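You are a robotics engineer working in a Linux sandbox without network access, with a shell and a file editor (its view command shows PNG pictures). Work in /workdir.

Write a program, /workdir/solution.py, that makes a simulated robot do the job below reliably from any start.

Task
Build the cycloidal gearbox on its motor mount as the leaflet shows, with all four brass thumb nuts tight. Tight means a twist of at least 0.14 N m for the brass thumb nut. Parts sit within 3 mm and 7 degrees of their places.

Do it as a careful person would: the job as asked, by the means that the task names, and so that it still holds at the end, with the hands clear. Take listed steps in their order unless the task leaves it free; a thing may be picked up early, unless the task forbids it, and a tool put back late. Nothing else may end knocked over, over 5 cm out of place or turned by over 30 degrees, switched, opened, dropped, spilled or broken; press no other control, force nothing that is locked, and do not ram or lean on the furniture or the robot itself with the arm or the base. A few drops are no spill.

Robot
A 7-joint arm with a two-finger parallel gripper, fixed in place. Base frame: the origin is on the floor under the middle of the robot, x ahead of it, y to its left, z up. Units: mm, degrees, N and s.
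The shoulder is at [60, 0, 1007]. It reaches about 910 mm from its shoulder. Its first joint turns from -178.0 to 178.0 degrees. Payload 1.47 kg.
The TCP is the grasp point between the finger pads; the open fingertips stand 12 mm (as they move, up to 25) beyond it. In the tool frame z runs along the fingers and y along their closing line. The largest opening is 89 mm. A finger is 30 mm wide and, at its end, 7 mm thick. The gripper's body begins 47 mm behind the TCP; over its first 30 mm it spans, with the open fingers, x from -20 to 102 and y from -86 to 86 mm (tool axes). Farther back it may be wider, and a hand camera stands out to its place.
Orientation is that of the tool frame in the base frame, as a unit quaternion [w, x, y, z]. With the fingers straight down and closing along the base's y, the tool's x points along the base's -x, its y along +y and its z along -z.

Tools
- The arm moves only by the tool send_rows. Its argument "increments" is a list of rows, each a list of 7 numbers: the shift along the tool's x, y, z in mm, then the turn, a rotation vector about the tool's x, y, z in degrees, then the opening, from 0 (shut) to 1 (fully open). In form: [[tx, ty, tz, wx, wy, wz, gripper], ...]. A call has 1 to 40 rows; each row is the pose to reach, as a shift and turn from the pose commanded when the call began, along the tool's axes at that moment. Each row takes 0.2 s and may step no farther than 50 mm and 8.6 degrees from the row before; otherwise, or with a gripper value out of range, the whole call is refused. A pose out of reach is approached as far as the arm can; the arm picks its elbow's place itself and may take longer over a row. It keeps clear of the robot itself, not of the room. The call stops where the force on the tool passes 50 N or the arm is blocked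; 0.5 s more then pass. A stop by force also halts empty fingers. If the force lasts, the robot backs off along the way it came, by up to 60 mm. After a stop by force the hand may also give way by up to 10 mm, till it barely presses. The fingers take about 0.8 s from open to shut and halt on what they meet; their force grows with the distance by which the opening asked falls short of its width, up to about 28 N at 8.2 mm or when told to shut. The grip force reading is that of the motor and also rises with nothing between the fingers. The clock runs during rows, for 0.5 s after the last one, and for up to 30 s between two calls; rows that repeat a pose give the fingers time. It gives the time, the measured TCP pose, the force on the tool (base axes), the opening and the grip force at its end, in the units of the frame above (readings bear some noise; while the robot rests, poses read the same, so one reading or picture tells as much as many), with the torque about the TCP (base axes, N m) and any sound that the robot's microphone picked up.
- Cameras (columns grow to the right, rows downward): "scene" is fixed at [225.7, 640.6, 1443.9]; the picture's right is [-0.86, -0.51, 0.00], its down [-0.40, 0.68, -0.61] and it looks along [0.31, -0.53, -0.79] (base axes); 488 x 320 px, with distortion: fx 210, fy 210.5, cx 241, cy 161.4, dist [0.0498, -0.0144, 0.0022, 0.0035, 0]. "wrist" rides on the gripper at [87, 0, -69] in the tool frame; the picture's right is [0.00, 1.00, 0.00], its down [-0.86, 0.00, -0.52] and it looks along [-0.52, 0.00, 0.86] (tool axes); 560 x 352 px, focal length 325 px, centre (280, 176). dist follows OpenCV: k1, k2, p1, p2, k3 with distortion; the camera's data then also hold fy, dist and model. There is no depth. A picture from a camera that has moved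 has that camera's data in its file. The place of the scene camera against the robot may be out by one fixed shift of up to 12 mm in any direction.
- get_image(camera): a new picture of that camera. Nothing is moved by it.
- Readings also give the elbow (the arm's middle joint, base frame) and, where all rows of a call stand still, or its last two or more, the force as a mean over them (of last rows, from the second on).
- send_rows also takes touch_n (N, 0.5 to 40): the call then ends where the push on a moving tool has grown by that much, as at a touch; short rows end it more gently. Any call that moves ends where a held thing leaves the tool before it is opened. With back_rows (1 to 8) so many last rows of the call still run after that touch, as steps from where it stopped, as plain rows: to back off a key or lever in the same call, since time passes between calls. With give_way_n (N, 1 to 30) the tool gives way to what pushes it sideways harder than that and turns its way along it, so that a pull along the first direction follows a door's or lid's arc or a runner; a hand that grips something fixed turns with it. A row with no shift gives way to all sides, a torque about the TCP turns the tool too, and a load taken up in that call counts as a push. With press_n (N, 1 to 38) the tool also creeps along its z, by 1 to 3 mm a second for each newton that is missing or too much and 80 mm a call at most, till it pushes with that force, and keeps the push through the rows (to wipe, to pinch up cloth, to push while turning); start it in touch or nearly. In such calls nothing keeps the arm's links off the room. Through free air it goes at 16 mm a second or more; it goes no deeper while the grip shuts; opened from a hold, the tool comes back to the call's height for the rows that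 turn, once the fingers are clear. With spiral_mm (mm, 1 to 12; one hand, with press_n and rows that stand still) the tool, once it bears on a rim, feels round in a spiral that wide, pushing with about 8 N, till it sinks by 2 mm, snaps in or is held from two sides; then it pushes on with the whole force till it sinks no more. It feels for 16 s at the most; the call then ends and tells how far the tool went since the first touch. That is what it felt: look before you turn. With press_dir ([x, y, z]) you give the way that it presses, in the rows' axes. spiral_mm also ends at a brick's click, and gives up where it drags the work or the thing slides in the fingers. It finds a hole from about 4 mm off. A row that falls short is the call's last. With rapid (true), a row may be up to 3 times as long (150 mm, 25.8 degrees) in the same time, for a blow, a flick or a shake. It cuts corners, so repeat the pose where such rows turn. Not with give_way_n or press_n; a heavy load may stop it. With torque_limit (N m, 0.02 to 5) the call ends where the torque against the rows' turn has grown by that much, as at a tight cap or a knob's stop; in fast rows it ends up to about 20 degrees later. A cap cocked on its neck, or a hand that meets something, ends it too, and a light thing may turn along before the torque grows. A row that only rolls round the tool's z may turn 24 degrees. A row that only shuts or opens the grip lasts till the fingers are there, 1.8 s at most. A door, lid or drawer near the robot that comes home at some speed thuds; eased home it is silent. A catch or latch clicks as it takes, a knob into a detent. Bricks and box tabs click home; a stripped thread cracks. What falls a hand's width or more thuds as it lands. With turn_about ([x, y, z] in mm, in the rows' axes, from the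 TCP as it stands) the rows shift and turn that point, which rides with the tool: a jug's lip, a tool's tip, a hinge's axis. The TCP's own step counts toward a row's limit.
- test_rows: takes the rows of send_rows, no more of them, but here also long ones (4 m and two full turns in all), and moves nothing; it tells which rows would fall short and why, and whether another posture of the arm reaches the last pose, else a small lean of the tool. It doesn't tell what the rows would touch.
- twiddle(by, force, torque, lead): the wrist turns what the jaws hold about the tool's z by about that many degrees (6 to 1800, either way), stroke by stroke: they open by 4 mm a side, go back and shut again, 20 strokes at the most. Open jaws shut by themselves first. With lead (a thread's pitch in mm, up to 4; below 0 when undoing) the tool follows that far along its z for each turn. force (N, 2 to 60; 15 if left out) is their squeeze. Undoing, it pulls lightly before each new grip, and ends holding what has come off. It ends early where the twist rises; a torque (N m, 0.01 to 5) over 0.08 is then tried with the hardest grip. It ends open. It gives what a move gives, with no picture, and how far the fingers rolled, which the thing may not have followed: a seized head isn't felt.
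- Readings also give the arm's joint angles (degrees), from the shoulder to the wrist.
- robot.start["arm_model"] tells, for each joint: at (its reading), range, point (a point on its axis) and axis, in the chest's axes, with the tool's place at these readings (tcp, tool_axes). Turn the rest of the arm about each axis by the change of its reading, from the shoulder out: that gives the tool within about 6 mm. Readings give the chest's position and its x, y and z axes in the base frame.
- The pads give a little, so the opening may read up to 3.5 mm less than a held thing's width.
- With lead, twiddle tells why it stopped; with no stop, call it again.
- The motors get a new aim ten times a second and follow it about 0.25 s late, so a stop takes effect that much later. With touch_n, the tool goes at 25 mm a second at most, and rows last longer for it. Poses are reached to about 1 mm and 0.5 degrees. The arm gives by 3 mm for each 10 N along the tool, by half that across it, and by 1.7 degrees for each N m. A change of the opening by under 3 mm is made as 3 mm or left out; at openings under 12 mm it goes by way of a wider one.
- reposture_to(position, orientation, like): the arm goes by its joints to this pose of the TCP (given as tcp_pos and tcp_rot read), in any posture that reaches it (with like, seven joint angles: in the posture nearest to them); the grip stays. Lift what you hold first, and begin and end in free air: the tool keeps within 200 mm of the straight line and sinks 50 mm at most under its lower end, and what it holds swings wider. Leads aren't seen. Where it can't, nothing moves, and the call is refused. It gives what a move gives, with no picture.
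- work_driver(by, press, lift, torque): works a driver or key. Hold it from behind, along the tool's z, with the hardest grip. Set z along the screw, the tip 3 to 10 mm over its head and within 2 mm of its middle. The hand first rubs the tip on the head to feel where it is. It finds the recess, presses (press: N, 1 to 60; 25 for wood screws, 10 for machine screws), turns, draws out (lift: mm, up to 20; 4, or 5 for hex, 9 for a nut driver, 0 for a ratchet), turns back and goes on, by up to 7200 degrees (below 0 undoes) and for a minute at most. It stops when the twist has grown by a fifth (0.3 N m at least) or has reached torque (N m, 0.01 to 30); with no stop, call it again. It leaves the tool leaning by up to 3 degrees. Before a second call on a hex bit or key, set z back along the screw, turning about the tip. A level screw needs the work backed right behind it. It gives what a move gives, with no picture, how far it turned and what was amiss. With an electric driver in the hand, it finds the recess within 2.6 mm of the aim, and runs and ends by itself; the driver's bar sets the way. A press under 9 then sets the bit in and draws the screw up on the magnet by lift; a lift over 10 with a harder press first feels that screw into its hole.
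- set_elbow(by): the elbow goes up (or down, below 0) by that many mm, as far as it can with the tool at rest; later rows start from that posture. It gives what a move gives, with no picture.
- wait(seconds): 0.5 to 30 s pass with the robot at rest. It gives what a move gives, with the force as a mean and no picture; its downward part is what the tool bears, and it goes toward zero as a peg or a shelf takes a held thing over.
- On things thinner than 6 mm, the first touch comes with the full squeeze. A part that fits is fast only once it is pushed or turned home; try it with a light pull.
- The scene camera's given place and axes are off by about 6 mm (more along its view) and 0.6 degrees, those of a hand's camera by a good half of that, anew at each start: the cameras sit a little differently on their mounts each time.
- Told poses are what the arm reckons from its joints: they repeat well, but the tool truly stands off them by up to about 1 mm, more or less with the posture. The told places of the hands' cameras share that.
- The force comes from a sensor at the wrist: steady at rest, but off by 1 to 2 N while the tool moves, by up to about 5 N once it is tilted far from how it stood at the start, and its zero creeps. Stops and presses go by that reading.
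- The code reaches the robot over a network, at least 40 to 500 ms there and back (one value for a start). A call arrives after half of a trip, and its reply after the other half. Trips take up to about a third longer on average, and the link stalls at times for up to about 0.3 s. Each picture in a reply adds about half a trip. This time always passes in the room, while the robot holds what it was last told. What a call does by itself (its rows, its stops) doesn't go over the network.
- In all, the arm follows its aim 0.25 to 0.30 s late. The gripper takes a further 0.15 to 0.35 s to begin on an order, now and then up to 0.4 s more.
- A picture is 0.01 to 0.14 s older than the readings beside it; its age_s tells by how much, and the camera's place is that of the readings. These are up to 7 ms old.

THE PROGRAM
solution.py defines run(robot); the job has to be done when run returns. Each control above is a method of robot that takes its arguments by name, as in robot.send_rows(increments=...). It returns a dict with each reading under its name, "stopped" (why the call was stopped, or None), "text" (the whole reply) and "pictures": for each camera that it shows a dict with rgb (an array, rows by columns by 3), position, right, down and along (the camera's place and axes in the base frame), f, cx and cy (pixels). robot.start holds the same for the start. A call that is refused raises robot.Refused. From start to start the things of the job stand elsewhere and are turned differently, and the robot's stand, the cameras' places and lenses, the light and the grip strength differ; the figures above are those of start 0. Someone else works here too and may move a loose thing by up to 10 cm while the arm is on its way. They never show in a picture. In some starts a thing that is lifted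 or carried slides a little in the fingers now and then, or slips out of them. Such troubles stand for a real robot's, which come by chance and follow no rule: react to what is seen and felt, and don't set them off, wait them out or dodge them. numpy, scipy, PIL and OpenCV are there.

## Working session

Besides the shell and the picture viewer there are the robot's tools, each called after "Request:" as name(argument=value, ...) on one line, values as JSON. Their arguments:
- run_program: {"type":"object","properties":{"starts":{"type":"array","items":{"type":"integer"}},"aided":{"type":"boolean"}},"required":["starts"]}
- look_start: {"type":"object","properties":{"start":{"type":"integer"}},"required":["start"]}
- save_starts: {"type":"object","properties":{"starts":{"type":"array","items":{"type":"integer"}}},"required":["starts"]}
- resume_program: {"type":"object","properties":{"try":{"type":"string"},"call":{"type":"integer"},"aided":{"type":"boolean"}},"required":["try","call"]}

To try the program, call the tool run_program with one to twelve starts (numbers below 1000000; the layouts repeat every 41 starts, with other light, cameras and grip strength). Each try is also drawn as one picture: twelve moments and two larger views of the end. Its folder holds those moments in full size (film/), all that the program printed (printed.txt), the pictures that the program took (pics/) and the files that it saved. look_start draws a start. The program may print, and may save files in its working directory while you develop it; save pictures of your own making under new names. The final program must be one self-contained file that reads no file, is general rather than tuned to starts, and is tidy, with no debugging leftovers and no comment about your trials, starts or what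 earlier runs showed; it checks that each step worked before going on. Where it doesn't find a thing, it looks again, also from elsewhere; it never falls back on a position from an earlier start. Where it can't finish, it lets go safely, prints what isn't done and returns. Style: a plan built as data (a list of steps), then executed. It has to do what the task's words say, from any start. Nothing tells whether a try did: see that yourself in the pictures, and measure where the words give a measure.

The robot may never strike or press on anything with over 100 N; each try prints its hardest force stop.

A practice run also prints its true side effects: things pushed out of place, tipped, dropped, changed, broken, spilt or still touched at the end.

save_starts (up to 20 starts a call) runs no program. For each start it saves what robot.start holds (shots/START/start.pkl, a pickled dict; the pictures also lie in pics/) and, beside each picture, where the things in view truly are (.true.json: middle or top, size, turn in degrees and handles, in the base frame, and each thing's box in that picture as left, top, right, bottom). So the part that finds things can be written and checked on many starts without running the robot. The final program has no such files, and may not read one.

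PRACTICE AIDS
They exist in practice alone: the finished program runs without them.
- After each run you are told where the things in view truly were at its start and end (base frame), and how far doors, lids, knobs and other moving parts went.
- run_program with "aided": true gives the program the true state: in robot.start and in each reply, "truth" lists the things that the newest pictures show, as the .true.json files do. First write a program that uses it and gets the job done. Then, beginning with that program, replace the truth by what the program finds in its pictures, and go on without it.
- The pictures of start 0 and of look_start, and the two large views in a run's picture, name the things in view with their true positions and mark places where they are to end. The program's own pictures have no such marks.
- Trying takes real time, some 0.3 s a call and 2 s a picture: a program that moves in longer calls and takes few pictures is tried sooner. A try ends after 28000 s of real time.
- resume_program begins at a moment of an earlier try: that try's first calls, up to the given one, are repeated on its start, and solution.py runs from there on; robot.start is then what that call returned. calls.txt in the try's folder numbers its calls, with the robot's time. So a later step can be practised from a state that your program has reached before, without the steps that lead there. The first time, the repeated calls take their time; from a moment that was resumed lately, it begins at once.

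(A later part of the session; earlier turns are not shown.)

```bash
cd /workdir && cat src/45_grasps.py src/50_job.py
```

```text
# ---------------------------------------------------------------- grasps

APPROACH = 60.0          # the last of the way down is felt for
FINGER_HALF = 15.0


@dataclass(eq=False)
class Seat:
    kind: Kind
    at: np.ndarray        # where the part's foot ends, in the mount's frame
    entry: float          # height at which its foot first meets what guides it
    twists: tuple = (0,)  # turns at which it is offered

    def pose(self, mount):
        return np.r_[placed(self.at, mount), mount[3]]


@dataclass
class Grasp:
    thing: Thing
    yaw: float
    tilt: float
    offset: np.ndarray    # the thing's foot in the tool frame
    twist: float          # the thing's yaw less the tool's
    opening: float
    righting: float = 0.0    # change of tilt that stands a fallen thing up
    direct: bool = False     # whether the thing can go to its seat as it is held

    def point(self, pose, yaw, tilt=None):
        """Where the TCP stands when the thing is at a pose."""
        return pose[:3] - attitude(yaw, self.tilt if tilt is None else tilt) @ self.offset


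def grasp_of(thing, yaw, tilt, slack, righting=0.0):
    """A leaning hand takes a low thing with the lower corners of its fingers."""
    kind, axes = thing.kind, attitude(yaw, tilt)
    lean = max(abs(axes[2, 0]), 1e-6)
    aside, ahead = np.sign(tilt) * max(0.0, FINGER_HALF - (kind.tips - kind.ledge - 1) / lean), 0.0
    if kind in DISCS and tilt:
        ahead = -max(placed(kind.outline, [0, 0, 0, thing.pose[3] - yaw]), key=lambda row: row[1])[0]
    elif righting:
        ahead = 13.0 if tilt else FINGER_HALF + 1 - kind.half[0]
    offset = [aside, 0, tip_reach(kind.width)] + polar(ahead, yaw, -kind.tips) @ axes
    return Grasp(thing, yaw, tilt, offset, thing.pose[3] - yaw, kind.width + slack, righting)


def yaws_round(middle, first, period, span):
    return np.arange(middle - span + (first - middle + span) % period, middle + span, period)


def seating(bench, seat, grasp):
    """The merit of the best tool yaw at which a thing held so goes to its seat, and that yaw."""
    kind, goal = seat.kind, seat.pose(bench.mount)
    middle, choices = easy_yaw(goal), []
    for yaw in yaws_round(middle, goal[3] - (grasp.twist if kind.period else 0), kind.period or 45, 150):
        point = grasp.point(goal, yaw)
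        if in_reach(point + 20 * UP, yaw, grasp.tilt, spare=0):
            room = bench.room(point, yaw, grasp.tilt, kind.width + 6)
            if room > 0.5:
                choices.append((min(room, 4) - ((yaw - middle) / 90) ** 2, yaw))
    return max(choices, default=None)


def ways_to_take(thing):
    """All grasps of a thing that are in reach, each with the least lean that gets there."""
    kind, middle = thing.kind, easy_yaw(thing.pose)
    leaning = [(tilt, 0) for tilt in range(0, -50, -5)]
    if kind.upright:
        families = [(0, 180, leaning), (0, 180, [(28, -90) if thing.part is PIN else (0, -60)])]
    elif kind in DISCS:
        families = [(90, 180 / 7, leaning[:1]), (0, 180 / 7, leaning[2:])]
    else:
        families = [(0, 10, leaning)]
    for first, period, leans in families:
        for yaw in yaws_round(middle, thing.pose[3] + first, period, 162):
            for tilt, righting in leans:
                point = grasp_of(thing, yaw, tilt, 0, righting).point(thing.pose, yaw)
                if in_reach(point, yaw, tilt) and in_reach(point + APPROACH * UP, yaw, tilt):
                    yield from (grasp_of(thing, yaw, tilt, slack, righting) for slack in (14, 7))
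                    break


def plan_grasp(bench, thing, seat):
    """The roomiest easy grasp; one that also serves at the seat is preferred."""
    choices = []
    for grasp in ways_to_take(thing):
        room = bench.room(grasp.point(thing.pose, grasp.yaw), grasp.yaw, grasp.tilt, grasp.opening, thing)
        merit = min(room, 12) / 2 - 8 * max(0, 3 - room) + (grasp.opening - thing.kind.width) / 2
        merit -= ((grasp.yaw - easy_yaw(thing.pose)) / 90) ** 2 + abs(grasp.tilt) / 5 - 25 * bool(grasp.righting)
        merit -= sum(10 * np.exp(-((grasp.yaw - yaw) / 40) ** 2) for yaw in thing.shunned)
        if room > -4:
            choices.append((merit, grasp))
    best = -np.inf, None
    for merit, grasp in sorted(choices, key=lambda choice: -choice[0]):
        if merit + 24 > best[0] and not thing.kind.upright and grasp.tilt >= (-15 if thing.kind is PIN else 0):
            seated = seating(bench, seat, grasp)
            grasp.direct, merit = bool(seated), merit + (20 + seated[0] if seated else 0)
        best = max(best, (merit, grasp), key=lambda choice: choice[0])
    if best[1] is None:
        raise Trouble(f"the hand cannot get at the {thing.kind.name}")
    return best[1]


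def drawn_in(point, yaw, tilt):
    """The point, or else the nearest one toward the shoulder that is in reach."""
    points = (point + polar(way, easy_yaw(point)) for way in range(0, 300, 5))
    return next((point for point in points if in_reach(point, yaw, tilt)), point)


# ---------------------------------------------------------------- the work

TRAVEL_HEIGHTS = 950.0, 1020.0, 1100.0
EASY_TILT = -25.0        # a hand that leans more folds the arm when it is raised near the shoulder
ATTEMPTS = 7
PUSH = 10.0
SLIDE = 4.5              # so far a part may hang lower in the fingers than it was gripped
HOME = 1.8               # a part whose top is felt this near its right height is in place
PITCH = 1.0
NUT_TORQUE, LEAST_TORQUE = 0.21, 0.17
# Views of the mount that calibrate the hand camera: roll, tilt, distance, pixel.
MOUNT_VIEWS = [(0, -28, 190, (0, 0)), (0, 0, 260, (150, -60)), (0, 0, 260, (-150, -60)), (-120, 0, 200, (0, 0)),
               (-60, 0, 180, (0, -60)), (120, 0, 200, (0, 0)), (60, 0, 230, (0, 70)), (0, 0, 200, (0, 0))]
# Places that together show the mat: to the right of the mount, and beyond it.
MAT_VIEWS = [(-200, -110), (-200, 70), (0, 150), (230, 70), (230, -110), (0, -150)]


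class Job:
    def __init__(self, robot):
        self.robot, self.hand = robot, Hand(robot)
        self.bench = None
        self.grasp = None        # how the thing in the hand is held
        self.presented = None    # the last seat to which a part was brought
        self.lost_at = {}        # for each kind, where one was last known to be

    # ------------------------------------------------------------ getting about

    def travel(self, point, yaw, tilt, rest=0):
        """Goes through free air to a pose high over a point."""
        hand = self.hand
        for z in TRAVEL_HEIGHTS:
            start = np.r_[drawn_in(np.r_[hand.at[:2], max(z, hand.at[2])], hand.yaw, hand.tilt), hand.yaw, hand.tilt]
            end = np.r_[drawn_in(np.r_[point[:2], max(z, point[2])], yaw, tilt), yaw, tilt]
            if all(self.bench.room(pose[:3], *pose[3:], FULL_OPENING) > 45 for pose in np.linspace(start, end, 12)):
                break
        for pose in [start, end] if start[2] > hand.at[2] + 5 else [end]:
            hand.move(pose[:3], *pose[3:], rest=rest if pose is end else 0)
            if abs(hand.joints[2]) > (60 if hand.holding else 25):
                hand.square_up(pose[:3], *pose[3:])
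                hand.stand(2)

    def look_over(self, aim):
        """Takes a wide picture of the bench round a place."""
        yaw, tilt = easy_yaw(aim), float(np.interp(apart(aim, SHOULDER), [350, 550, 800], [-15, -28, -45]))
        self.hand.opening = FULL_OPENING
        self.travel(viewpoint(aim, 420, yaw, tilt), yaw, tilt, rest=3)
        return self.hand.look()

    def look_down(self, point, yaw, tilt):
        self.hand.opening = FULL_OPENING
        self.travel(point, yaw, tilt, rest=4)
        return self.hand.look()

    def look_aslant(self, thing):
        """Takes a low picture of a thing's foot, from a side where nothing is in the way."""
        bench, foot, tilt = self.bench, thing.pose[:3], 18

        def merit(choice):
            point, yaw = choice
            sight = np.linspace(foot, point + attitude(yaw, tilt) @ CAMERA_AT, 30)
            return (min(bench.clearance(sight, thing), 25) + 2 * min(bench.room(point, yaw, tilt, FULL_OPENING), 25)
                    + 100 * in_reach(point, yaw, tilt) - abs(yaw - easy_yaw(point)) / 20 - apart(point, foot) / 10)

        point, yaw = max(((viewpoint(foot, distance, yaw, tilt, (0, 60)), yaw) for distance in (240, 290, 340)
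                          for yaw in easy_yaw(foot) + np.arange(-150, 151, 15)), key=merit)
        self.travel(point, yaw, tilt)
        self.hand.move(point, rest=4, touch_n=10)
        return self.hand.look()

    # ------------------------------------------------------------ finding

    def sight_mount(self):
        hand, bearing = self.hand, mat_bearing(self.robot.start["pictures"]["scene"])
        hand.opening = FULL_OPENING
        hand.rise(TRAVEL_HEIGHTS[-1])
        for swing in (0, -30, 30, -60, 60):
            aim = SHOULDER * [1, 1, 0] + polar(550, bearing + swing, BENCH_Z)
            hand.square_up(viewpoint(aim, 460, easy_yaw(aim), -25), easy_yaw(aim), -25)
            view = hand.look_at(aim, 450, easy_yaw(aim), -25)
            for _, pose in spot(view, MOUNT, aim, 330, 2.0, 0.5):
                return refine([view], MOUNT, pose, windows=(4.0, 2.0))[0]
        raise Trouble("the motor mount is not seen")

    def find_mount(self):
        """Measures the mount, and with it the hand camera, by sight and by a touch on its washer."""
        hand, mount = self.hand, self.sight_mount()
        centre = mount[:3] + PLATE * UP
        views = [hand.look_at(centre, distance, easy_yaw(centre) + roll, tilt, pixel)
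                 for roll, tilt, distance, pixel in MOUNT_VIEWS]
        hand.lens, mount = calibrate(views, mount)
        mount[3] = shaft_flat(views[0], mount)
        hand.opening = 24
        touching = mount[:3] + (WASHER + tip_reach(hand.opening)) * UP
        hand.move(touching + 45 * UP, rest=2)
        if not hand.move(touching + 5 * UP, touch_n=4) or hand.creep(-10 * UP, 2):
            raise Trouble("the mount is not felt where it is seen")
        higher = hand.at[2] - touching[2]
        hand.lens[:3] -= higher * CAMERA_AXES[2]
        self.bench = Bench(mount + [0, 0, higher, 0])
        dbg("lens", hand.lens, "mount", self.bench.mount, higher)

    def search(self, kinds, first=(), thorough=False):
        """Looks over the mat till all things of these kinds are in clear sight."""
        bench = self.bench
        facing = easy_yaw(bench.mount) + 90
        frame = np.r_[bench.mount[:3], facing + wrap(bench.mount[3] - facing, 90)]
        shapes = [kind for kind in kinds if kind is not PIN]
        shapes += [FALLEN[kind] for kind in kinds if kind in FALLEN and not thorough]
        for aim in [*first, *[placed([*offset, 0], frame) for offset in MAT_VIEWS]]:
            if thorough or any(bench.lacks(kind) for kind in kinds):
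                bench.take_in(self.look_over(aim), shapes)
        dbg("search", [(t.kind.name[:6] + "*" * bool(t.kind.upright), *map(int, t.pose[:2]), round(float(t.score), 2)) for t in bench.things if t.part in kinds])

    def survey(self):
        self.search([kind for kind in LOOSE if kind is not PIN], thorough=True)
        self.bench.find_leaflet()

    def lose(self, thing, where):
        self.bench.remove(thing)
        self.lost_at.setdefault(thing.part, []).append(np.r_[where[:2], self.bench.mount[2]])

    def locate(self, kind, seat):
        """A loose thing of that kind and the picture from above in which it has just been measured."""
        bench = self.bench
        for _ in range(4):
            if bench.lacks(kind) and (kind in self.lost_at or not bench.all(kind)):
                self.search([kind], self.lost_at.pop(kind, ()))
            if not bench.all(kind):
                break
            thing = max(bench.all(kind), key=lambda thing: thing.score - len(thing.shunned))
            if kind is RACK:
                view = self.look_down(thing.pose, easy_yaw(thing.pose), -10)
            else:
                grasp = plan_grasp(bench, thing, seat)
                view = self.look_down(grasp.point(thing.pose, grasp.yaw), grasp.yaw, min(grasp.tilt, 0))
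            for score, pose in spot(view, thing.kind, thing.pose[:3], 14, 0.6 if kind.half[1] < 30 else 1.0, 0.6)[:1]:
                (thing.pose, share), thing.score = refine([view], thing.kind, pose), 1.0
                dbg("A", score, thing.pose, share)
                return thing, view
            self.lose(thing, thing.pose)
        raise Trouble(f"no loose {kind.name} is found")

    def racked_pin(self, seat):
        rack, view = self.locate(RACK, seat)
        feet = [foot for foot in placed(RACK_HOLES, rack.pose)
                if any(score > 0.5 for score, _ in match(view, PIN, foot, 3, 0.5))]
        dbg("pins", [round(float(max([s for s, _ in match(view, PIN, foot, 3, 0.5)], default=0)), 2) for foot in placed(RACK_HOLES, rack.pose)])
        self.bench.racked = len(feet)
        if feet:
            return Thing(PIN, np.r_[feet[len(rack.shunned) % len(feet)], rack.pose[3]], shunned=rack.shunned)
        return None

    # ------------------------------------------------------------ taking and setting down

    def held_pose(self):
        return np.r_[self.hand.at + self.hand.axes @ self.grasp.offset, self.hand.yaw + self.grasp.twist]

    def take(self, grasp):
        hand, thing = self.hand, grasp.thing
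        point = grasp.point(thing.pose, grasp.yaw)
        dbg("take", thing.pose, "roll", grasp.yaw - easy_yaw(point), "tilt", grasp.tilt, grasp.righting, grasp.direct, "room", self.bench.room(point, grasp.yaw, grasp.tilt, grasp.opening, thing), grasp.opening)
        if apart(hand.at, point) > 60 or hand.at[2] < TRAVEL_HEIGHTS[0] - 10:
            self.travel(point, grasp.yaw, grasp.tilt)
        hand.opening = grasp.opening
        thing.shunned.append(grasp.yaw)
        hand.move(point + APPROACH * UP, grasp.yaw, grasp.tilt, rest=3)
        if not hand.move(point, grasp.yaw, grasp.tilt, touch_n=4) and hand.at[2] > point[2] + 2:
            raise Trouble(f"the hand met something over the {thing.kind.name}")
        self.grasp = grasp
        hand.grip(0)
        grasp.offset = (thing.pose[:3] - hand.at) @ hand.axes * [1, 0, 1]
        grasp.twist = thing.pose[3] - hand.yaw
        if abs(hand.width - thing.kind.width) > 3.5:
            width = hand.width
            hand.grip(grasp.opening)
            raise Trouble(f"the fingers stopped {width:.0f} mm apart on the {thing.kind.name}")
        thing.shunned.clear()
        hand.move(hand.at + 20 * UP, touch_n=15)
        hand.move(point + APPROACH * UP)

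    def set_down(self):
        """Stands the held thing on a roomy place of the mat."""
        hand, bench, grasp = self.hand, self.bench, self.grasp
        thing, place = grasp.thing, bench.free_spot(grasp.thing)
        tilt, opening = grasp.tilt + grasp.righting, thing.kind.width + 10

        def merit(yaw):
            point = grasp.point(place, yaw, tilt)
            room = min(bench.room(point, yaw, tilt, opening, thing), 25)
            ease = min(stretch(point, yaw, tilt), 320) / 10 - abs(yaw - easy_yaw(place)) / 15
            return room + ease + 100 * in_reach(point + APPROACH * UP, yaw, tilt)

        yaw = max(easy_yaw(place) + np.arange(-120, 121, 20), key=merit)
        point = grasp.point(place, yaw, tilt) + (thing.kind.half[0] if grasp.righting else 0) * UP
        self.travel(point, yaw, max(tilt, EASY_TILT))
        hand.move(point + APPROACH * UP, yaw, tilt, rest=1)
        if hand.move(point + 8 * UP, touch_n=4):
            hand.creep(-20 * UP, 1.5)
        thing.kind, thing.pose = thing.part if grasp.righting else thing.kind, self.held_pose()
        dbg("set down", thing.pose, "roll", yaw - easy_yaw(place), tilt)
        thing.pose[2] = bench.mount[2]
        if thing not in bench.things:
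            bench.things.append(thing)
        self.let_go(opening)
        hand.move([*hand.at[:2], TRAVEL_HEIGHTS[0] - 10], tilt=max(tilt, EASY_TILT))

    def let_go(self, opening):
        hand = self.hand
        hand.grip(opening)
        self.grasp = None
        hand.move(drawn_in(hand.at + APPROACH * UP, hand.yaw, hand.tilt), rest=2)

    def fetch(self, seat):
        """Gets a part into the hand as its seat needs it, by way of a better place where need be."""
        for _ in range(4):
            thing = seat.kind is PIN and self.bench.racked and self.racked_pin(seat)
            thing = thing or self.locate(seat.kind, seat)[0]
            if thing.kind is FLANGE and plan_grasp(self.bench, thing, seat).direct:
                thing.pose[3] = flange_yaw(self.look_aslant(thing), thing.pose)
            self.take(plan_grasp(self.bench, thing, seat))
            if self.grasp.direct:
                return
            self.set_down()
        raise Trouble(f"the {seat.kind.name} cannot be held as its seat needs it")

    # ------------------------------------------------------------ building

    def present(self, seat):
        """Carries the part over its seat and gives the tool's yaw. A large part may have turned on the way."""
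        hand, grasp, goal = self.hand, self.grasp, seat.pose(self.bench.mount)
        _, yaw = seating(self.bench, seat, grasp)
        self.travel(grasp.point(goal, yaw), yaw, grasp.tilt)
        self.presented = seat
        hand.move(grasp.point(goal, yaw) + (max(seat.entry, STUD_TOP) - seat.at[2] + 12) * UP, rest=2)
        if seat.kind in (*DISCS, COVER):
            view, held = hand.look(), self.held_pose()
            for score, pose in match(view, seat.kind, held[:3], 9, 0.8, held[3] + np.arange(-21, 22, 3))[:1]:
                turned = refine([view], seat.kind, pose, rise=3)[0][3] - held[3]
                dbg("in hand", score, refine([view], seat.kind, pose, rise=3)[0] - held)
                if score > 0.3:
                    grasp.twist, yaw = grasp.twist + turned, yaw - turned
        return yaw

    def short_of(self, seat):
        return self.held_pose()[2] - seat.pose(self.bench.mount)[2]

    def offer(self, seat, yaw):
        """Lowers the part toward its seat till it bears; gives how far it is from home."""
        hand, home = self.hand, self.grasp.point(seat.pose(self.bench.mount), yaw)
        over = np.r_[home[:2], min(hand.at[2] + 4.5, home[2] + seat.entry - seat.at[2] + 8)]
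        hand.rise(over[2])
        hand.move(over, yaw, self.grasp.tilt, rest=3)
        hand.creep((home[2] - 0.6 - hand.at[2]) * UP, 6)
        dbg("offer", (self.held_pose() - seat.pose(self.bench.mount))[:3])
        return self.short_of(seat)

    def work_home(self, seat, yaw):
        """Offers the part at each of its turns, then presses and feels round where it went deepest.

        Gives the tool's yaw in the middle of the part's play."""
        depths = []
        for twist in seat.twists:
            depths.append((self.offer(seat, yaw + twist), twist))
            if depths[-1][0] < SLIDE:
                break
        for _, twist in sorted(depths)[:3]:
            if abs(self.hand.yaw - yaw - twist) > 1:
                self.offer(seat, yaw + twist)
            if self.short_of(seat) > 1.2:
                self.hand.press(PUSH, 9)
                dbg("pressed", (self.held_pose() - seat.pose(self.bench.mount))[:3])
            for width in (3, 4.5):
                if self.short_of(seat) > SLIDE:
                    self.hand.press(PUSH, 3, spiral_mm=width)
                    dbg("spiral", (self.held_pose() - seat.pose(self.bench.mount))[:3])
            if self.short_of(seat) <= SLIDE:
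                return yaw + twist + 4 * np.sign(twist)
        raise Trouble(f"the {seat.kind.name} stays {self.short_of(seat):.0f} mm over its seat")

    def square_cam(self):
        """Draws the seated disc sideways, so that the flat of its cam lies on that of the shaft."""
        hand, middle = self.hand, self.hand.at
        hand.creep(polar(-3, self.bench.mount[3]), 3, step=0.3)
        dbg("nudge", (hand.at - middle) @ spin(self.bench.mount[3]), hand.force @ spin(self.bench.mount[3]))
        hand.move(hand.at + polar(0.8, self.bench.mount[3]), rest=1)

    def feel_top(self, seat):
        """Feels for the part in its seat with the fingertips; gives how much too high it stands."""
        hand, kind, goal = self.hand, seat.kind, seat.pose(self.bench.mount)
        yaw = hand.yaw if apart(hand.at, goal) < 10 else easy_yaw(goal)
        top = goal[:3] + (kind.height + tip_reach(kind.probe)) * UP
        if kind in (RED_CAM, BLUE_CAM):
            top[:2] = self.bench.mount[:2]
        if apart(hand.at, goal) >= 10:
            self.travel(top, yaw, 0)
        hand.opening = kind.probe
        hand.move(top + 50 * UP, yaw, 0, rest=3)
        if hand.move(top + 5 * UP, touch_n=3) and hand.creep(-9 * UP, 2, step=1.5):
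            hand.rise(top[2] + 50)
            dbg("felt nothing")
            return -np.inf
        if HOME < hand.at[2] - top[2] < SLIDE + 1 and kind is not NUT:
            hand.press(PUSH, 9)
        high = hand.at[2] - top[2]
        dbg("felt", high)
        hand.rise(top[2] + 50)
        return high

    def sits(self, seat):
        """Whether the part is felt in its place. One that stands too high counts as loose again."""
        high, goal = self.feel_top(seat), seat.pose(self.bench.mount)
        self.presented = None
        if abs(high) < HOME:
            self.bench.built.append(Thing(seat.kind, goal))
        elif high > 0:
            self.bench.things.append(Thing(seat.kind, goal + [0, 0, high, 0], 2.0))
        return abs(high) < HOME

    def fit_part(self, stages, finish=None):
        """Takes a part through its stages, of which the last is its seat."""
        seat = stages[-1]
        if self.presented is seat and self.sits(seat):
            return
        self.fetch(seat)
        yaw = self.present(seat)
        for stage in stages:
            yaw = self.work_home(stage, yaw)
        if finish:
            finish(self)
        self.bench.remove(self.grasp.thing)
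        self.let_go(seat.kind.width + 6)
        if not self.sits(seat):
            raise Trouble(f"the {seat.kind.name} is not felt in its place")

    def start_nut(self, seat):
        """Leaves the fingers round a nut that stands on the stud."""
        hand, on_thread = self.hand, seat.entry - seat.at[2] - 1
        high = self.feel_top(seat) if self.presented is seat else -np.inf
        if high > -HOME:
            hand.grip(NUT.width + 12)
            point = seat.pose(self.bench.mount)[:3] + (high + NUT.tips + tip_reach(NUT.width)) * UP
            if not hand.move(point, touch_n=4):
                raise Trouble("the hand met something over the stud")
            return
        self.fetch(seat)
        if self.offer(seat, self.present(seat)) > on_thread:
            felt = hand.press(8, 3, spiral_mm=3)
            dbg("spiral", felt[18:40], (self.held_pose() - seat.pose(self.bench.mount))[:3])
            if self.short_of(seat) > on_thread and "held from two sides" not in felt:
                raise Trouble("the thumb nut does not find its stud")
        self.bench.remove(self.grasp.thing)
        self.grasp = None

    def screw_on(self, seat):
        self.start_nut(seat)
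        for _ in range(4):
            stopped = self.hand.twiddle(by=1800, lead=PITCH, torque=NUT_TORQUE)
            if stopped:
                break
        self.let_go(NUT.width + 10)
        slipping = re.search(r"at about ([\d.]+) N m", stopped)
        if "torque asked" not in stopped and not (slipping and float(slipping[1]) >= LEAST_TORQUE):
            raise Trouble(f"the thumb nut did not get tight: {stopped or 'the twist did not rise'}")
        if abs(self.feel_top(seat)) > HOME:
            raise Trouble("the thumb nut is not felt down on the cover")
        self.bench.built.append(Thing(NUT, seat.pose(self.bench.mount)))

    # ------------------------------------------------------------ when things go amiss

    def clear_hand(self):
        """Leaves the hand empty and in free air."""
        hand, grasp = self.hand, self.grasp
        if hand.at[2] < TRAVEL_HEIGHTS[0] - APPROACH:
            hand.move(drawn_in(hand.at + APPROACH * UP, hand.yaw, hand.tilt), touch_n=25)
        if hand.holding:
            self.set_down()
        elif grasp:
            self.lose(grasp.thing, hand.at)
            self.grasp = None

    def attempt(self, step):
        """Does a step, afresh where it goes amiss; tells whether it is done."""
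        for number in range(ATTEMPTS + 1):
            try:
                if number:
                    self.clear_hand()
                if number < ATTEMPTS:
                    step.action(self, *step.arguments)
                    return True
            except (Trouble, self.robot.Refused) as trouble:
                print(f"{step.what}: {trouble}")
        return False


# ---------------------------------------------------------------- the plan

@dataclass(eq=False)
class Step:
    what: str
    action: object
    arguments: tuple = ()


def fitting(kind, at, entry, finish=None, which=""):
    return Step(f"fit {kind.name}{which}", Job.fit_part, ([Seat(kind, at, entry)], finish))


def layer(cam, disc, throw, z, which):
    at = np.array([throw, 0, z])
    return [fitting(cam, at, SHAFT_TOP), fitting(BUSH, at, z + 9, which=which),
            fitting(disc, at, z + 9, Job.square_cam)]


PLAN = [
    Step("find the motor mount", Job.find_mount),
    Step("find the parts", Job.survey),
    *layer(RED_CAM, ORANGE_DISC, THROW, WASHER, " 1"),
    *layer(BLUE_CAM, TEAL_DISC, -THROW, WASHER + 9, " 2"),
    *[fitting(PIN, polar(PIN_CIRCLE, 45 * k, PLATE - 10), WASHER + 18, which=f" {k + 1}") for k in range(8)],
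    Step("fit output flange", Job.fit_part,
         ([Seat(FLANGE, np.array([-THROW, 0, WASHER + 9]), WASHER + 18, (0, 8.6, -8.6, 17.1, -17.1, 25.7)),
           Seat(FLANGE, (WASHER + 1) * UP, WASHER + 9, (0, 3, -3))],)),
    fitting(COVER, POST_TOP * UP, WASHER + 1 + FLANGE.height),
    *[Step(f"screw on thumb nut {k + 1}", Job.screw_on,
           (Seat(NUT, polar(STUD_CIRCLE, angle, POST_TOP + COVER.ledge), STUD_TOP),))
      for k, angle in enumerate((45, 225, 135, 315))],
]


def run(robot):
    job = Job(robot)
    for number, step in enumerate(PLAN):
        if not job.attempt(step):
            print("Not done:", "; ".join(step.what for step in PLAN[number:]))
            return
    print("The gearbox is built and its four thumb nuts are tight.")
```

```bash
cd /workdir && cat dev/rec.py dev/t_ins.py dev/t_short.py dev/lg.sh dev/show.py dev/txt.py dev/held.py dev/util.py dev/ed.py; ls runs | tail -50; ls dev
```

```text
# ---- dev wrapper
import pickle as _pk, time as _tm, traceback as _tb
class _Rec:
    def __init__(s, robot):
        s._r=robot; s.start=robot.start; s.Refused=robot.Refused; s.log=[('start',{},s._slim(robot.start))]; s.n=0
    def _slim(s,r):
        r=dict(r)
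        if r.get('pictures'):
            r['pictures']={c:{**p,'rgb':cv2.imencode('.png',np.asarray(p['rgb']))[1]} for c,p in r['pictures'].items()}
        return r
    def __getattr__(s,name):
        def call(**kw):
            try: r=getattr(s._r,name)(**kw)
            except s.Refused as e:
                s.log.append((name,kw,{'refused':str(e)})); dbg('REFUSED',name,e); raise
            s.n+=1; s.log.append((name,kw,{**s._slim(r),'n':s.n}))
            if name!='get_image' and 'tcp_pos' in r:
                o={k:v for k,v in kw.items() if k not in('increments','position','orientation','like')}
                _LOG.append(f"   #{s.n} {name[:4]} t{r['time_s']} {r['tcp_pos']} F{r['contact_force']} Mz{r['moment'][2]} w{r['width']} j3={r['joint angles'][2]} j7={r['joint angles'][6]} {o or ''} {(r['stopped'] or '').replace('stopped in row','row').replace('the force on the tool changed by as much as was asked','TOUCH').split('; the commanded')[0][:200]}")
            return r
        return call
_LOG=[]; _R=None
def dbg(*a):
    _LOG.append(f"@{_R.n if _R else 0} "+' '.join(str(np.round(x,2)) if isinstance(x,(np.ndarray,float,np.floating)) else str(x) for x in a))
np.set_printoptions(suppress=True,linewidth=200)
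_run=run
_KINDS={k.name:k for k in list(globals().values()) if isinstance(k,Kind)}
_RESUME=globals().get('RESUME'); _DONE=[0]
def _dump(job,done):
    b=job.bench; t=lambda L:[(x.kind.name,x.pose,x.score) for x in L]
    _pk.dump(dict(done=done,lens=job.hand.lens,opening=job.hand.opening,bench={**{k:v for k,v in b.__dict__.items() if k!='grid'},'things':t(b.things),'built':t(b.built)}),open(f'state_{_R.n}.pkl','wb'))
    dbg('=== state',_R.n,'done',done)
def _restore(job):
    st=_pk.load(open(f'/workdir/runs/{_RESUME[0]}/state_{_RESUME[1]}.pkl','rb')); _R.n=_RESUME[1]
    job.bench=Bench(st['bench']['mount']); job.bench.__dict__.update(st['bench']); job.hand.lens=st['lens']; job.hand.opening=st['opening']; _DONE[0]=st['done']
    for n in('things','built'): setattr(job.bench,n,[Thing(_KINDS[a],b,c) for a,b,c in st['bench'][n]])
_att=Job.attempt; _print=print
def print(*a): _print(*[str(x)[:150] if not str(x).startswith(('Trace',' ')) else x for x in a]); dbg('PRINT',*a)
def _attempt(job,step):
    if _RESUME and job.bench is None: _restore(job)
    i=PLAN.index(step) if step in PLAN else 50
    if i<_DONE[0] or i in globals().get('SKIP',()): return True
    dbg('--- step',i,step.what); ok=_att(job,step)
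    if job.bench and i in globals().get('DUMP',(1,15)): _dump(job,i+1)
    return ok
Job.attempt=_attempt
def run(robot):
    global _R
    _R=_Rec(robot); t=_tm.time(); c=_tm.process_time()
    try: _run(_R)
    except Exception: _print(_tb.format_exc()[-500:]); dbg(_tb.format_exc())
    finally:
        _pk.dump(_R.log,open('rec.pkl','wb')); open('log.txt','w').write('\n'.join(_LOG)+'\n')
        print('real s',round(_tm.time()-t),'cpu',round(_tm.process_time()-c))

RESUME=('021_start14',37)
def run(robot):
    job=Job(robot); _restore(job); h=job.hand; h.opening=0
    kind=BUSH if h.width>20 else RED_CAM; seat=PLAN[3 if kind is BUSH else 2].arguments[0][0]; goal=seat.pose(job.bench.mount)
    job.grasp=g=grasp_of(Thing(kind,goal.copy()),h.yaw,0,14); yaw=h.yaw; home=g.point(goal,yaw); A=attitude(yaw)
    def tilt():
        r=robot.log[-1][2]; T=[t for t in r.get('truth') or [] if kind.name in t['name']]
        return min(T,key=lambda t:np.linalg.norm(h.at-t['centre']))['tilt'] if T else None
    e=seat.entry-seat.at[2]
    for f in (2.5,4):
      for d in ((1.2,0),(-1.2,0),(0,1.6),(2,0.5),(-1.5,-1.5),(0.8,-0.8)):
        p=home+A@[*d,0]
        h.move(p+(e+12)*UP); h.move(p+(e+3)*UP,rest=2)
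        h.creep(-7*UP,1.5,step=0.6); s=f"f{f} {d} touch {job.short_of(seat)-e:.1f} t{tilt()} F{h.force[2]}"
        if job.short_of(seat)>e-3.5:
            t0=robot.log[-1][2]['time_s']; m=h.press(f,3,spiral_mm=3); s+=f" | {job.short_of(seat)-e:.1f} t{tilt()} {((h.at-home)@A)[:2].round(1)} {robot.log[-1][2]['time_s']-t0:.0f}s {m[18:48]}"
        print(s); t=tilt()
        h.move(np.r_[h.at[:2],home[2]+32])
        if t and t>2:
            q=g.point(np.r_[placed([0,32,PLATE],job.bench.mount),0],yaw); h.move(q+34*UP); h.move(q+4*UP); h.press(12,8); h.move(q+34*UP)
SKIP=(19,20,21)
#!/bin/bash
grep "^@" /workdir/runs/$1/log.txt | sed -E 's/array\(//g; s/np.float64\(//g; s/([0-9]\.[0-9]{2})[0-9]+/\1/g; s/[(),]//g; s/ +/ /g' | cut -c1-${2:-160}
import sys; sys.path.insert(0,'/workdir/dev')
from util import *
run=sys.argv[1]; P=pics(run); ns=[int(x) for x in sys.argv[2].split(',')]
crop=[int(x) for x in sys.argv[3].split(',')] if len(sys.argv)>3 else [0,0,560,352]
sc=float(sys.argv[4]) if len(sys.argv)>4 else 1
ns=[min(P,key=lambda k:abs(k-n)) for n in ns]; print(ns)
montage([P[n][0]['rgb'][crop[1]:crop[3],crop[0]:crop[2]] for n in ns],int(sys.argv[5]) if len(sys.argv)>5 else 2,scale=sc,gamma=0.8)
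import sys; sys.path.insert(0,'/workdir/dev')
from util import *
L=pickle.load(open(f'/workdir/runs/{sys.argv[1]}/rec.pkl','rb'))
for n,k,r in L:
    if r.get('n') in [int(x) for x in sys.argv[2].split(',')]:
        print(r['n'],n,np.round(k['increments'][-1],2) if 'increments' in k else k,len(k.get('increments',[])),[l for l in r['text'].split('\n') if l.split(':')[0] not in ('time_s','tcp_rot','elbow','chest position','chest axes','finger_force')],[x for x in r if x not in L[0][2]])
import sys,re; sys.path.insert(0,'/workdir/dev')
from util import *
run,word,a,b=sys.argv[1],sys.argv[2],int(sys.argv[3]),int(sys.argv[4])
L=pickle.load(open(f'/workdir/runs/{run}/rec.pkl','rb')); last=None
for n,k,r in L:
    if a<=r.get('n',-1)<=b and 'tcp_pos' in r:
        w,x,y,z=r['tcp_rot']; R=Rot.from_quat([x,y,z,w]).as_matrix(); p=np.array(r['tcp_pos'])
        T=[t for t in r.get('truth') or [] if word in t['name']]
        s=''
        if T:
            t=min(T,key=lambda t:np.linalg.norm(p-t['centre'])); s=f"rel{((t['centre']-p)@R).round(1)} tilt{t['tilt']} {[int(c) for c in t['centre']]}"
        print(r['n'],p,'F',np.round(r['contact_force']).astype(int),'w',r['width'],'g',r['finger_force'],s,[v for kk,v in k.items() if kk in('press_n','spiral_mm')] or '',(r['stopped'] or '')[11:30])
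import pickle, numpy as np, cv2, json, glob
from scipy.spatial.transform import Rotation as Rot
np.set_printoptions(suppress=True,precision=3,linewidth=180)
def ray(p,u,v):
    K=np.array([[p['f'],0,p['cx']],[0,p.get('fy',p['f']),p['cy']],[0,0,1]])
    x,y=cv2.undistortPoints(np.array([[[u,v]]],float),K,np.array(p.get('dist',np.zeros(5)))).ravel()
    return p['right']*x+p['down']*y+p['along']
def onz(p,u,v,z):
    r=ray(p,u,v); return p['position']+r*(z-p['position'][2])/r[2]
def load(f,cam='wrist'):
    r,l=pickle.load(open(f,'rb')); return r['pictures'][cam],l
def montage(ims,n,name='pics/a.png',scale=1,gamma=1):
    ims=[np.dstack([i]*3) if i.ndim==2 else i for i in ims]
    ims=[cv2.resize(i,None,fx=scale,fy=scale,interpolation=cv2.INTER_CUBIC if scale>1 else cv2.INTER_AREA) for i in ims]
    h=max(i.shape[0] for i in ims); w=max(i.shape[1] for i in ims)
    ims=[np.pad(i,((0,h-i.shape[0]),(0,w-i.shape[1]),(0,0))) for i in ims]
    while len(ims)%n: ims.append(ims[0]*0)
    m=np.vstack([np.hstack(ims[i:i+n]) for i in range(0,len(ims),n)])
    m=(255*(np.clip(m,0,255)/255.)**gamma).astype(np.uint8)
    cv2.imwrite('/workdir/'+name,m[:,:,::-1])
def rec(run):
    """calls of a try: list of (name, args, reply) with pictures decoded; index = call number"""
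    L=pickle.load(open(f'/workdir/runs/{run}/rec.pkl','rb')); L=[x for x in L if 'refused' not in x[2]]; last=None
    for n,k,r in L:
        if 'tcp_pos' in r: last=r
        else: r['last']=last
        for p in (r.get('pictures') or {}).values(): p['rgb']=cv2.imdecode(p['rgb'],1)
    return L
def truth(L):
    th={}
    for n,k,r in L:
        for x in r.get('truth') or []: th[(x['name'],*x['centre'])]=x
    return list(th.values())

def pics(run):
    """{call number: (wrist picture, last readings)}"""
    return {r['n']:(r['pictures']['wrist'],r['last']) for n,k,r in rec(run) if n=='get_image' and 'wrist' in r['pictures']}
def overlay(view,rows_list,centre,half=40,scale=8,gamma=0.7):
    """zoomed crop round a 3D point with outlines drawn"""
    c=np.round(view.project(np.asarray(centre,float)[None])[0]).astype(int)
    im=np.pad(view.rgb,((200,200),(200,200),(0,0)))[c[1]+200-half:c[1]+200+half,c[0]+200-half:c[0]+200+half]
    im=np.clip(cv2.resize(im,None,fx=scale,fy=scale,interpolation=cv2.INTER_CUBIC),0,255)
    im=np.ascontiguousarray((255*(im/max(im.max(),1))**gamma).astype(np.uint8))
    for rows,col in zip(rows_list,[(255,255,0),(0,255,255),(255,0,255)]):
        for p in (view.project(rows[:,:3])-c+half+0.5)*scale-0.5: cv2.circle(im,(int(round(p[0])),int(round(p[1]))),1,col,-1)
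    return im
def state(run,n): return pickle.load(open(f'/workdir/runs/{run}/state_{n}.pkl','rb'))
def sub(p,*pairs):
    p='/workdir/src/'+p; s=open(p).read()
    for a,b in zip(pairs[::2],pairs[1::2]):
        assert a in s,a
        s=s.replace(a,b)
    open(p,'w').write(s)
def cut(p,a,b,new):
    p='/workdir/src/'+p; s=open(p).read(); i=s.index(a); j=s.index(b,i) if b else len(s)
    open(p,'w').write(s[:i]+new+s[j:])
002_start0
004_start26
005_start26
006_start26
007_start26
008_start0
008_start10
008_start12
008_start13
008_start16
008_start2
008_start22
008_start30
008_start33
008_start39
008_start5
008_start7
009_start26
010_start26
011_start26
012_start26
013_start26
014_start26
015_start26
016_start26
017_start5
018_start12
018_start26
018_start5
019_start26
020_start10
020_start12
020_start2
020_start22
020_start26
020_start7
021_start1
021_start11
021_start14
021_start15
021_start17
021_start18
021_start19
021_start3
021_start4
021_start6
021_start8
021_start9
022_start14
023_start14
cal26.npy
det.py
e1.py
ed.py
endtruth.py
explib.py
fl.pkl
geo.py
held.py
lg.sh
m1.py
m2.py
m3.py
m4.py
m5.py
m6.py
m7.py
plan_all.py
prep.py
rec.py
show.py
sol.py
src_020
survey.pkl
t_exp.py
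t_ins.py
t_probe.py
t_reach.py
t_short.py
t_survey.py
track.py
txt.py
util.py
yaws.py
```

```bash
cd /workdir && cat dev/plan_all.py dev/yaws.py; ls runs/021_start1 runs/021_start1/pics | head -60; ls shots | head -50
```

```text
# offline: plan grasps for all parts in the cached surveys
import sys; sys.path.insert(0,'/workdir/dev')
from util import *; import sol as S, time, os
D=pickle.load(open('/workdir/dev/survey.pkl','rb'))
for st in [int(x) for x in sys.argv[1:]]:
    P,lens,m,tr=D[st]; b=S.Bench(m); f=f'/tmp/bench{st}.pkl'
    if not os.path.exists(f):
        for p in P[9:]: b.take_in(S.View(p,lens,88.8),[k for k in S.LOOSE if k is not S.PIN])
        b.find_leaflet(); pickle.dump((b.mat,b.leaflet,[(t.kind.name,t.pose) for t in b.things]),open(f,'wb'))
    b.mat,b.leaflet,L=pickle.load(open(f,'rb')); b.things=[S.Thing(S._KINDS[a],p) for a,p in L]; out=[]; n=0; t0=time.time()
    for step in S.PLAN[2:]:
        seat=step.arguments[0]
        if seat.kind is S.PIN: r=b.all(S.RACK)[0]; th=S.Thing(S.PIN,np.r_[S.placed(S.RACK_HOLES[n],r.pose),r.pose[3]]); n+=1
        else: th=b.all(seat.kind)[0]
        try:
            g=S.plan_grasp(b,th,seat); room=b.room(g.point(th.pose,g.yaw),g.yaw,g.tilt,g.opening,th)
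            if g.tilt or room<8 or not g.direct: out.append(f"{th.kind.name[-5:]} r{S.apart(th.pose,S.SHOULDER):.0f} t{g.tilt} roll{g.yaw-S.easy_yaw(th.pose):.0f} room{room:.0f}{'' if g.direct else ' R'}")
        except S.Trouble as e: out.append(str(e))
        b.remove(th); b.built.append(S.Thing(seat.kind,seat.pose(m)))
    print(st,round(time.time()-t0),'; '.join(out))
import sys,re; sys.path.insert(0,'/workdir/dev')
from util import *
def wrap(a,p): return (a+p/2)%p-p/2
for run in sys.argv[1:]:
    L=pickle.load(open(f'/workdir/runs/{run}/rec.pkl','rb')); log=open(f'/workdir/runs/{run}/log.txt').read()
    m=re.search(r'mount \[([^\]]*)\]',log)
    if not m: continue
    M=np.array(m.group(1).split(),float); y0=round(M[3]/5)*5
    for n,k,r in L:
        for x in r.get('truth') or []:
            if 'mount' in x['name'] and 'yaw' in x: y0=M[3]+wrap(x['yaw']-M[3],90)
    steps=[(int(a),int(b)) for a,b in re.findall(r'@(\d+) --- step (\d+)',log)]
    print('==',run,M,y0); y0=M[3]
    hist={}
    for n,k,r in L:
        for x in r.get('truth') or []:
            for w,p,o in (('red cam',360,0),('blue cam',360,0),('orange',360/7,0),('teal',360/7,180),('flange',360/7,0)):
                if w in x['name'] and np.hypot(*(np.array(x['centre'][:2])-M[:2]))<5 and x['centre'][2]<(850 if w=='flange' else 830):
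                    h=hist.setdefault(w,[]); v=round(wrap(x['yaw']-y0-o,p))
                    if not h or h[-1][1]!=v: h.append((r.get('n'),v))
    for k,h in hist.items(): print(' ',k,' '.join(f"s{max([b for a,b in steps if a<n],default=0)}#{n}:{v}" for n,v in h))
runs/021_start1:
calls.txt
film
film.png
log.txt
pics
printed.txt
rec.pkl
solution.py
state_352.pkl
state_37.pkl

runs/021_start1/pics:
000_scene.json
000_scene.png
000_wrist.json
000_wrist.png
005_wrist.json
005_wrist.png
007_wrist.json
007_wrist.png
010_wrist.json
010_wrist.png
012_wrist.json
012_wrist.png
015_wrist.json
015_wrist.png
017_wrist.json
017_wrist.png
021_wrist.json
021_wrist.png
024_wrist.json
024_wrist.png
026_wrist.json
026_wrist.png
034_wrist.json
034_wrist.png
037_wrist.json
037_wrist.png
040_wrist.json
040_wrist.png
043_wrist.json
043_wrist.png
046_wrist.json
046_wrist.png
049_wrist.json
049_wrist.png
052_wrist.json
052_wrist.png
084_wrist.json
084_wrist.png
117_wrist.json
117_wrist.png
127_wrist.json
127_wrist.png
142_wrist.json
142_wrist.png
172_wrist.json
172_wrist.png
199_wrist.json
0
1
10
11
12
13
14
15
16
17
18
19
2
20
21
22
23
24
25
26
27
28
29
3
30
31
32
33
34
35
36
37
38
39
4
5
6
7
8
9
```

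View /workdir/runs/021_start1/film.png

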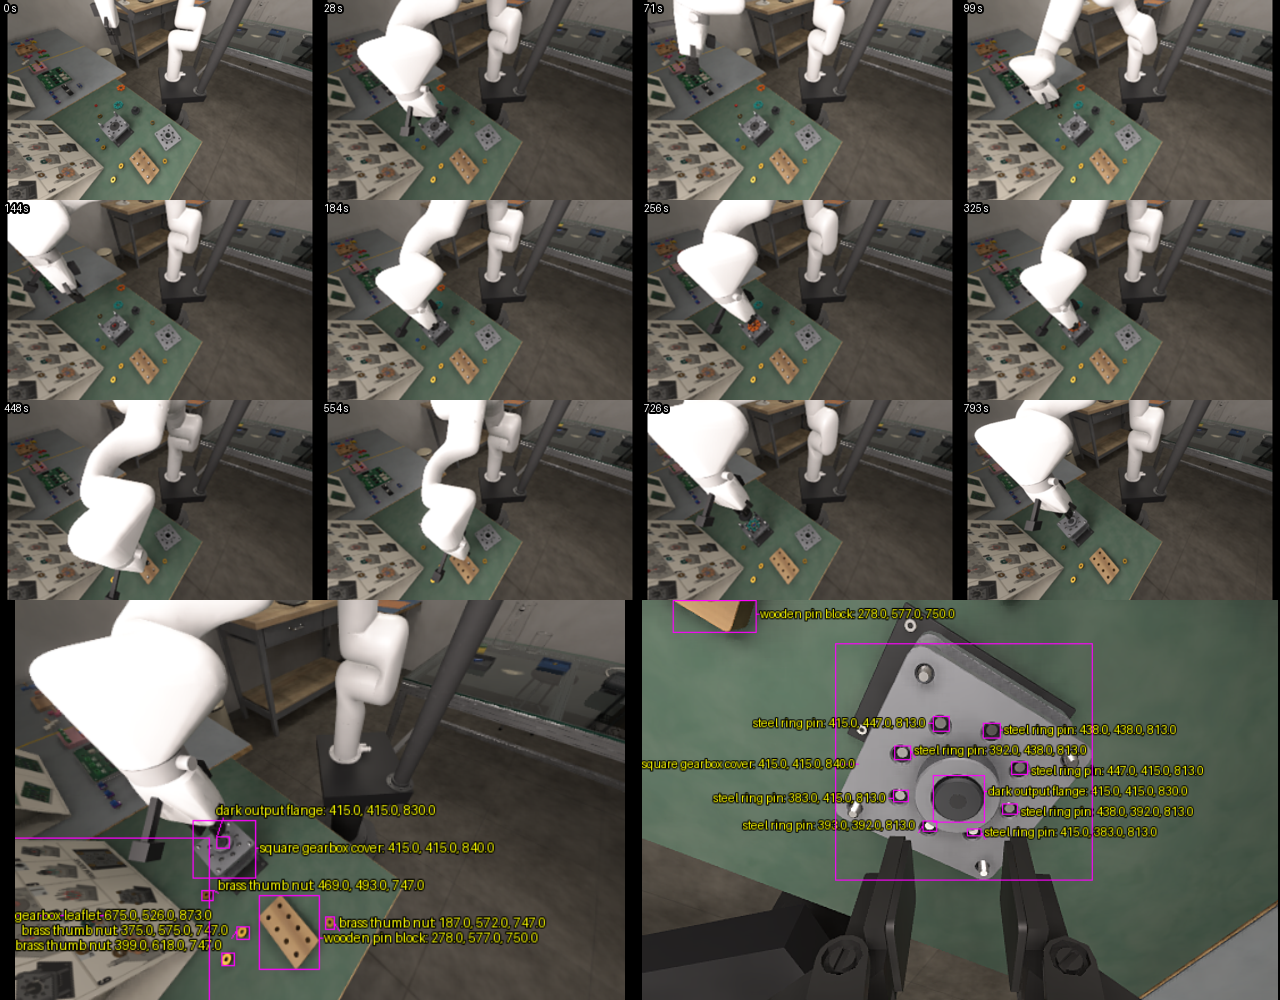

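```bash
cd /workdir && for s in 1 3 6 18; do echo == $s; cat runs/021_start$s/printed.txt | cut -c1-170 | head -24; done; cat runs/022_start14/printed.txt | head -14; cat runs/023_start14/printed.txt | head -14
```

```text
== 1
screw on thumb nut 1: the hand cannot get at the thumb nut
screw on thumb nut 1: the hand cannot get at the thumb nut
screw on thumb nut 1: the hand cannot get at the thumb nut
screw on thumb nut 1: the hand cannot get at the thumb nut
screw on thumb nut 1: the hand cannot get at the thumb nut
screw on thumb nut 1: the hand cannot get at the thumb nut
screw on thumb nut 1: the hand cannot get at the thumb nut
Not done: screw on thumb nut 1; screw on thumb nut 2; screw on thumb nut 3; screw on thumb nut 4
real s 613 cpu 42
== 3
fit red cam: the fingers hold nothing
fit red cam: the red cam stays 11 mm over its seat
fit orange disc: the arm did not get to [ 537. -152.  950.  180.    0.]: stopped in row 9: the held thing left the tool; the commanded pose is now the
fit orange disc: the fingers hold nothing
fit bronze bush 2: the fingers hold nothing
fit bronze bush 2: no loose bronze bush is found
fit bronze bush 2: no loose bronze bush is found
fit bronze bush 2: no loose bronze bush is found
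fit bronze bush 2: no loose bronze bush is found
fit bronze bush 2: no loose bronze bush is found
fit bronze bush 2: no loose bronze bush is found
Not done: fit bronze bush 2; fit teal disc; fit ring pin 1; fit ring pin 2; fit ring pin 3; fit ring pin 4; fit ring pin 5; fit ring pin 6; fit ring pin 7; fit 
real s 533 cpu 87
== 6
fit orange disc: the hand met something over the orange disc
fit bronze bush 2: the fingers hold nothing
fit output flange: the arm did not get to [718. 162. 950.  97.  18.]: out of reach
fit output flange: the arm did not get to [717. 163. 950.  97.  18.]: out of reach
fit output flange: the arm did not get to [718. 163. 950.  97.  18.]: out of reach
fit output flange: the arm did not get to [718. 162. 950.  97.  18.]: out of reach
fit output flange: the arm did not get to [718. 163. 950.  97.  18.]: out of reach
fit output flange: the arm did not get to [718. 162. 950.  97.  18.]: out of reach
fit output flange: the arm did not get to [718. 162. 950.  97.  18.]: out of reach
Not done: fit output flange; fit cover; screw on thumb nut 1; screw on thumb nut 2; screw on thumb nut 3; screw on thumb nut 4
real s 506 cpu 46
== 18
fit bronze bush 2: no loose bronze bush is found
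fit bronze bush 2: no loose bronze bush is found
fit bronze bush 2: no loose bronze bush is found
fit bronze bush 2: no loose bronze bush is found
fit bronze bush 2: no loose bronze bush is found
fit bronze bush 2: no loose bronze bush is found
fit bronze bush 2: no loose bronze bush is found
Not done: fit bronze bush 2; fit teal disc; fit ring pin 1; fit ring pin 2; fit ring pin 3; fit ring pin 4; fit ring pin 5; fit ring pin 6; fit ring pin 7; fit 
real s 356 cpu 68
f2.5 (1.2, 0) touch 0.6 t0 F-0.4 | -8.3 t1 [-0.   0.2] 5s it sank and bears again, or is
f2.5 (-1.2, 0) touch 0.7 t1 F0.1 | -8.4 t0 [-0.7  0.6] 4s it sank and bears again, or is
f2.5 (0, 1.6) touch 0.7 t1 F0.1 | -8.4 t1 [0.3 0.6] 5s it sank and bears again, or is
f2.5 (2, 0.5) touch 0.5 t0 F-0.2 | -8.5 t0 [0.4 0.6] 16s it sank and bears again, or is
f2.5 (-1.5, -1.5) touch 0.5 t0 F-0.3 | -8.5 t0 [-0.2  1.1] 6s it sank and bears again, or is
f2.5 (0.8, -0.8) touch 0.6 t0 F0.1 | -8.0 t4 [0.1 0.3] 7s it sank and bears again, or is
f4 (1.2, 0) touch 0.0 t4 F0.2 | -8.9 t2 [-0.2  0.3] 4s it sank and bears again, or is
f4 (-1.2, 0) touch -0.1 t2 F-0.3 | -9.1 t0 [-0.1  0.2] 5s it sank and bears again, or is
f4 (0, 1.6) touch -0.5 t0 F-0.2 | -9.2 t1 [-0.4  0.2] 6s it sank and bears again, or is
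f4 (2, 0.5) touch -0.3 t0 F0.0 | -9.2 t0 [-0.5  0.2] 5s it sank and bears again, or is
f4 (-1.5, -1.5) touch -0.5 t0 F-0.1 | -9.4 t0 [-0.8  0.2] 5s it sank and bears again, or is
f4 (0.8, -0.8) touch -0.3 t0 F-0.2 | -9.4 t0 [-1.1  0.7] 6s it sank and bears again, or is
real s 150 cpu 0
f2.5 (1.2, 0) touch -0.2 t1 F-0.2 | -24.2 t0 [-1.1  0.5] 9s it sank and bears again, or is
f2.5 (-1.2, 0) touch -1.2 t1 F-0.3 | -24.3 t1 [-1.1  0.6] 16s it sank and bears again, or is
f2.5 (0, 1.6) touch -0.6 t1 F-0.4 | -24.2 t1 [-1.   0.6] 8s it sank and bears again, or is
f2.5 (2, 0.5) touch -0.2 t0 F0.1 | -24.2 t1 [-0.8  0.6] 9s it sank and bears again, or is
f2.5 (-1.5, -1.5) touch -0.3 t0 F0.1 | -24.1 t0 [-1.1  0.5] 8s it sank and bears again, or is
f2.5 (0.8, -0.8) touch -0.2 t0 F-0.1 | -24.2 t0 [-1.   0.5] 8s it sank and bears again, or is
f4 (1.2, 0) touch -0.3 t0 F0.1 | -24.3 t0 [-1.3  0.7] 7s it sank and bears again, or is
f4 (-1.2, 0) touch -1.8 t0 F-0.6 | -23.9 t1 [-1.7  0.6] 7s it sank and bears again, or is
f4 (0, 1.6) touch -0.2 t0 F0.4 | -24.1 t0 [-1.7  0.7] 7s it sank and bears again, or is
f4 (2, 0.5) touch 0.3 t0 F0.0 | -24.1 t1 [-1.8  0.5] 10s it sank and bears again, or is
f4 (-1.5, -1.5) touch -0.1 t1 F0.0 | -24.0 t0 [-2.   0.8] 7s it sank and bears again, or is
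f4 (0.8, -0.8) touch 0.1 t1 F0.5 | -24.0 t0 [-2.   0.5] 8s it sank and bears again, or is
real s 136 cpu 0
```

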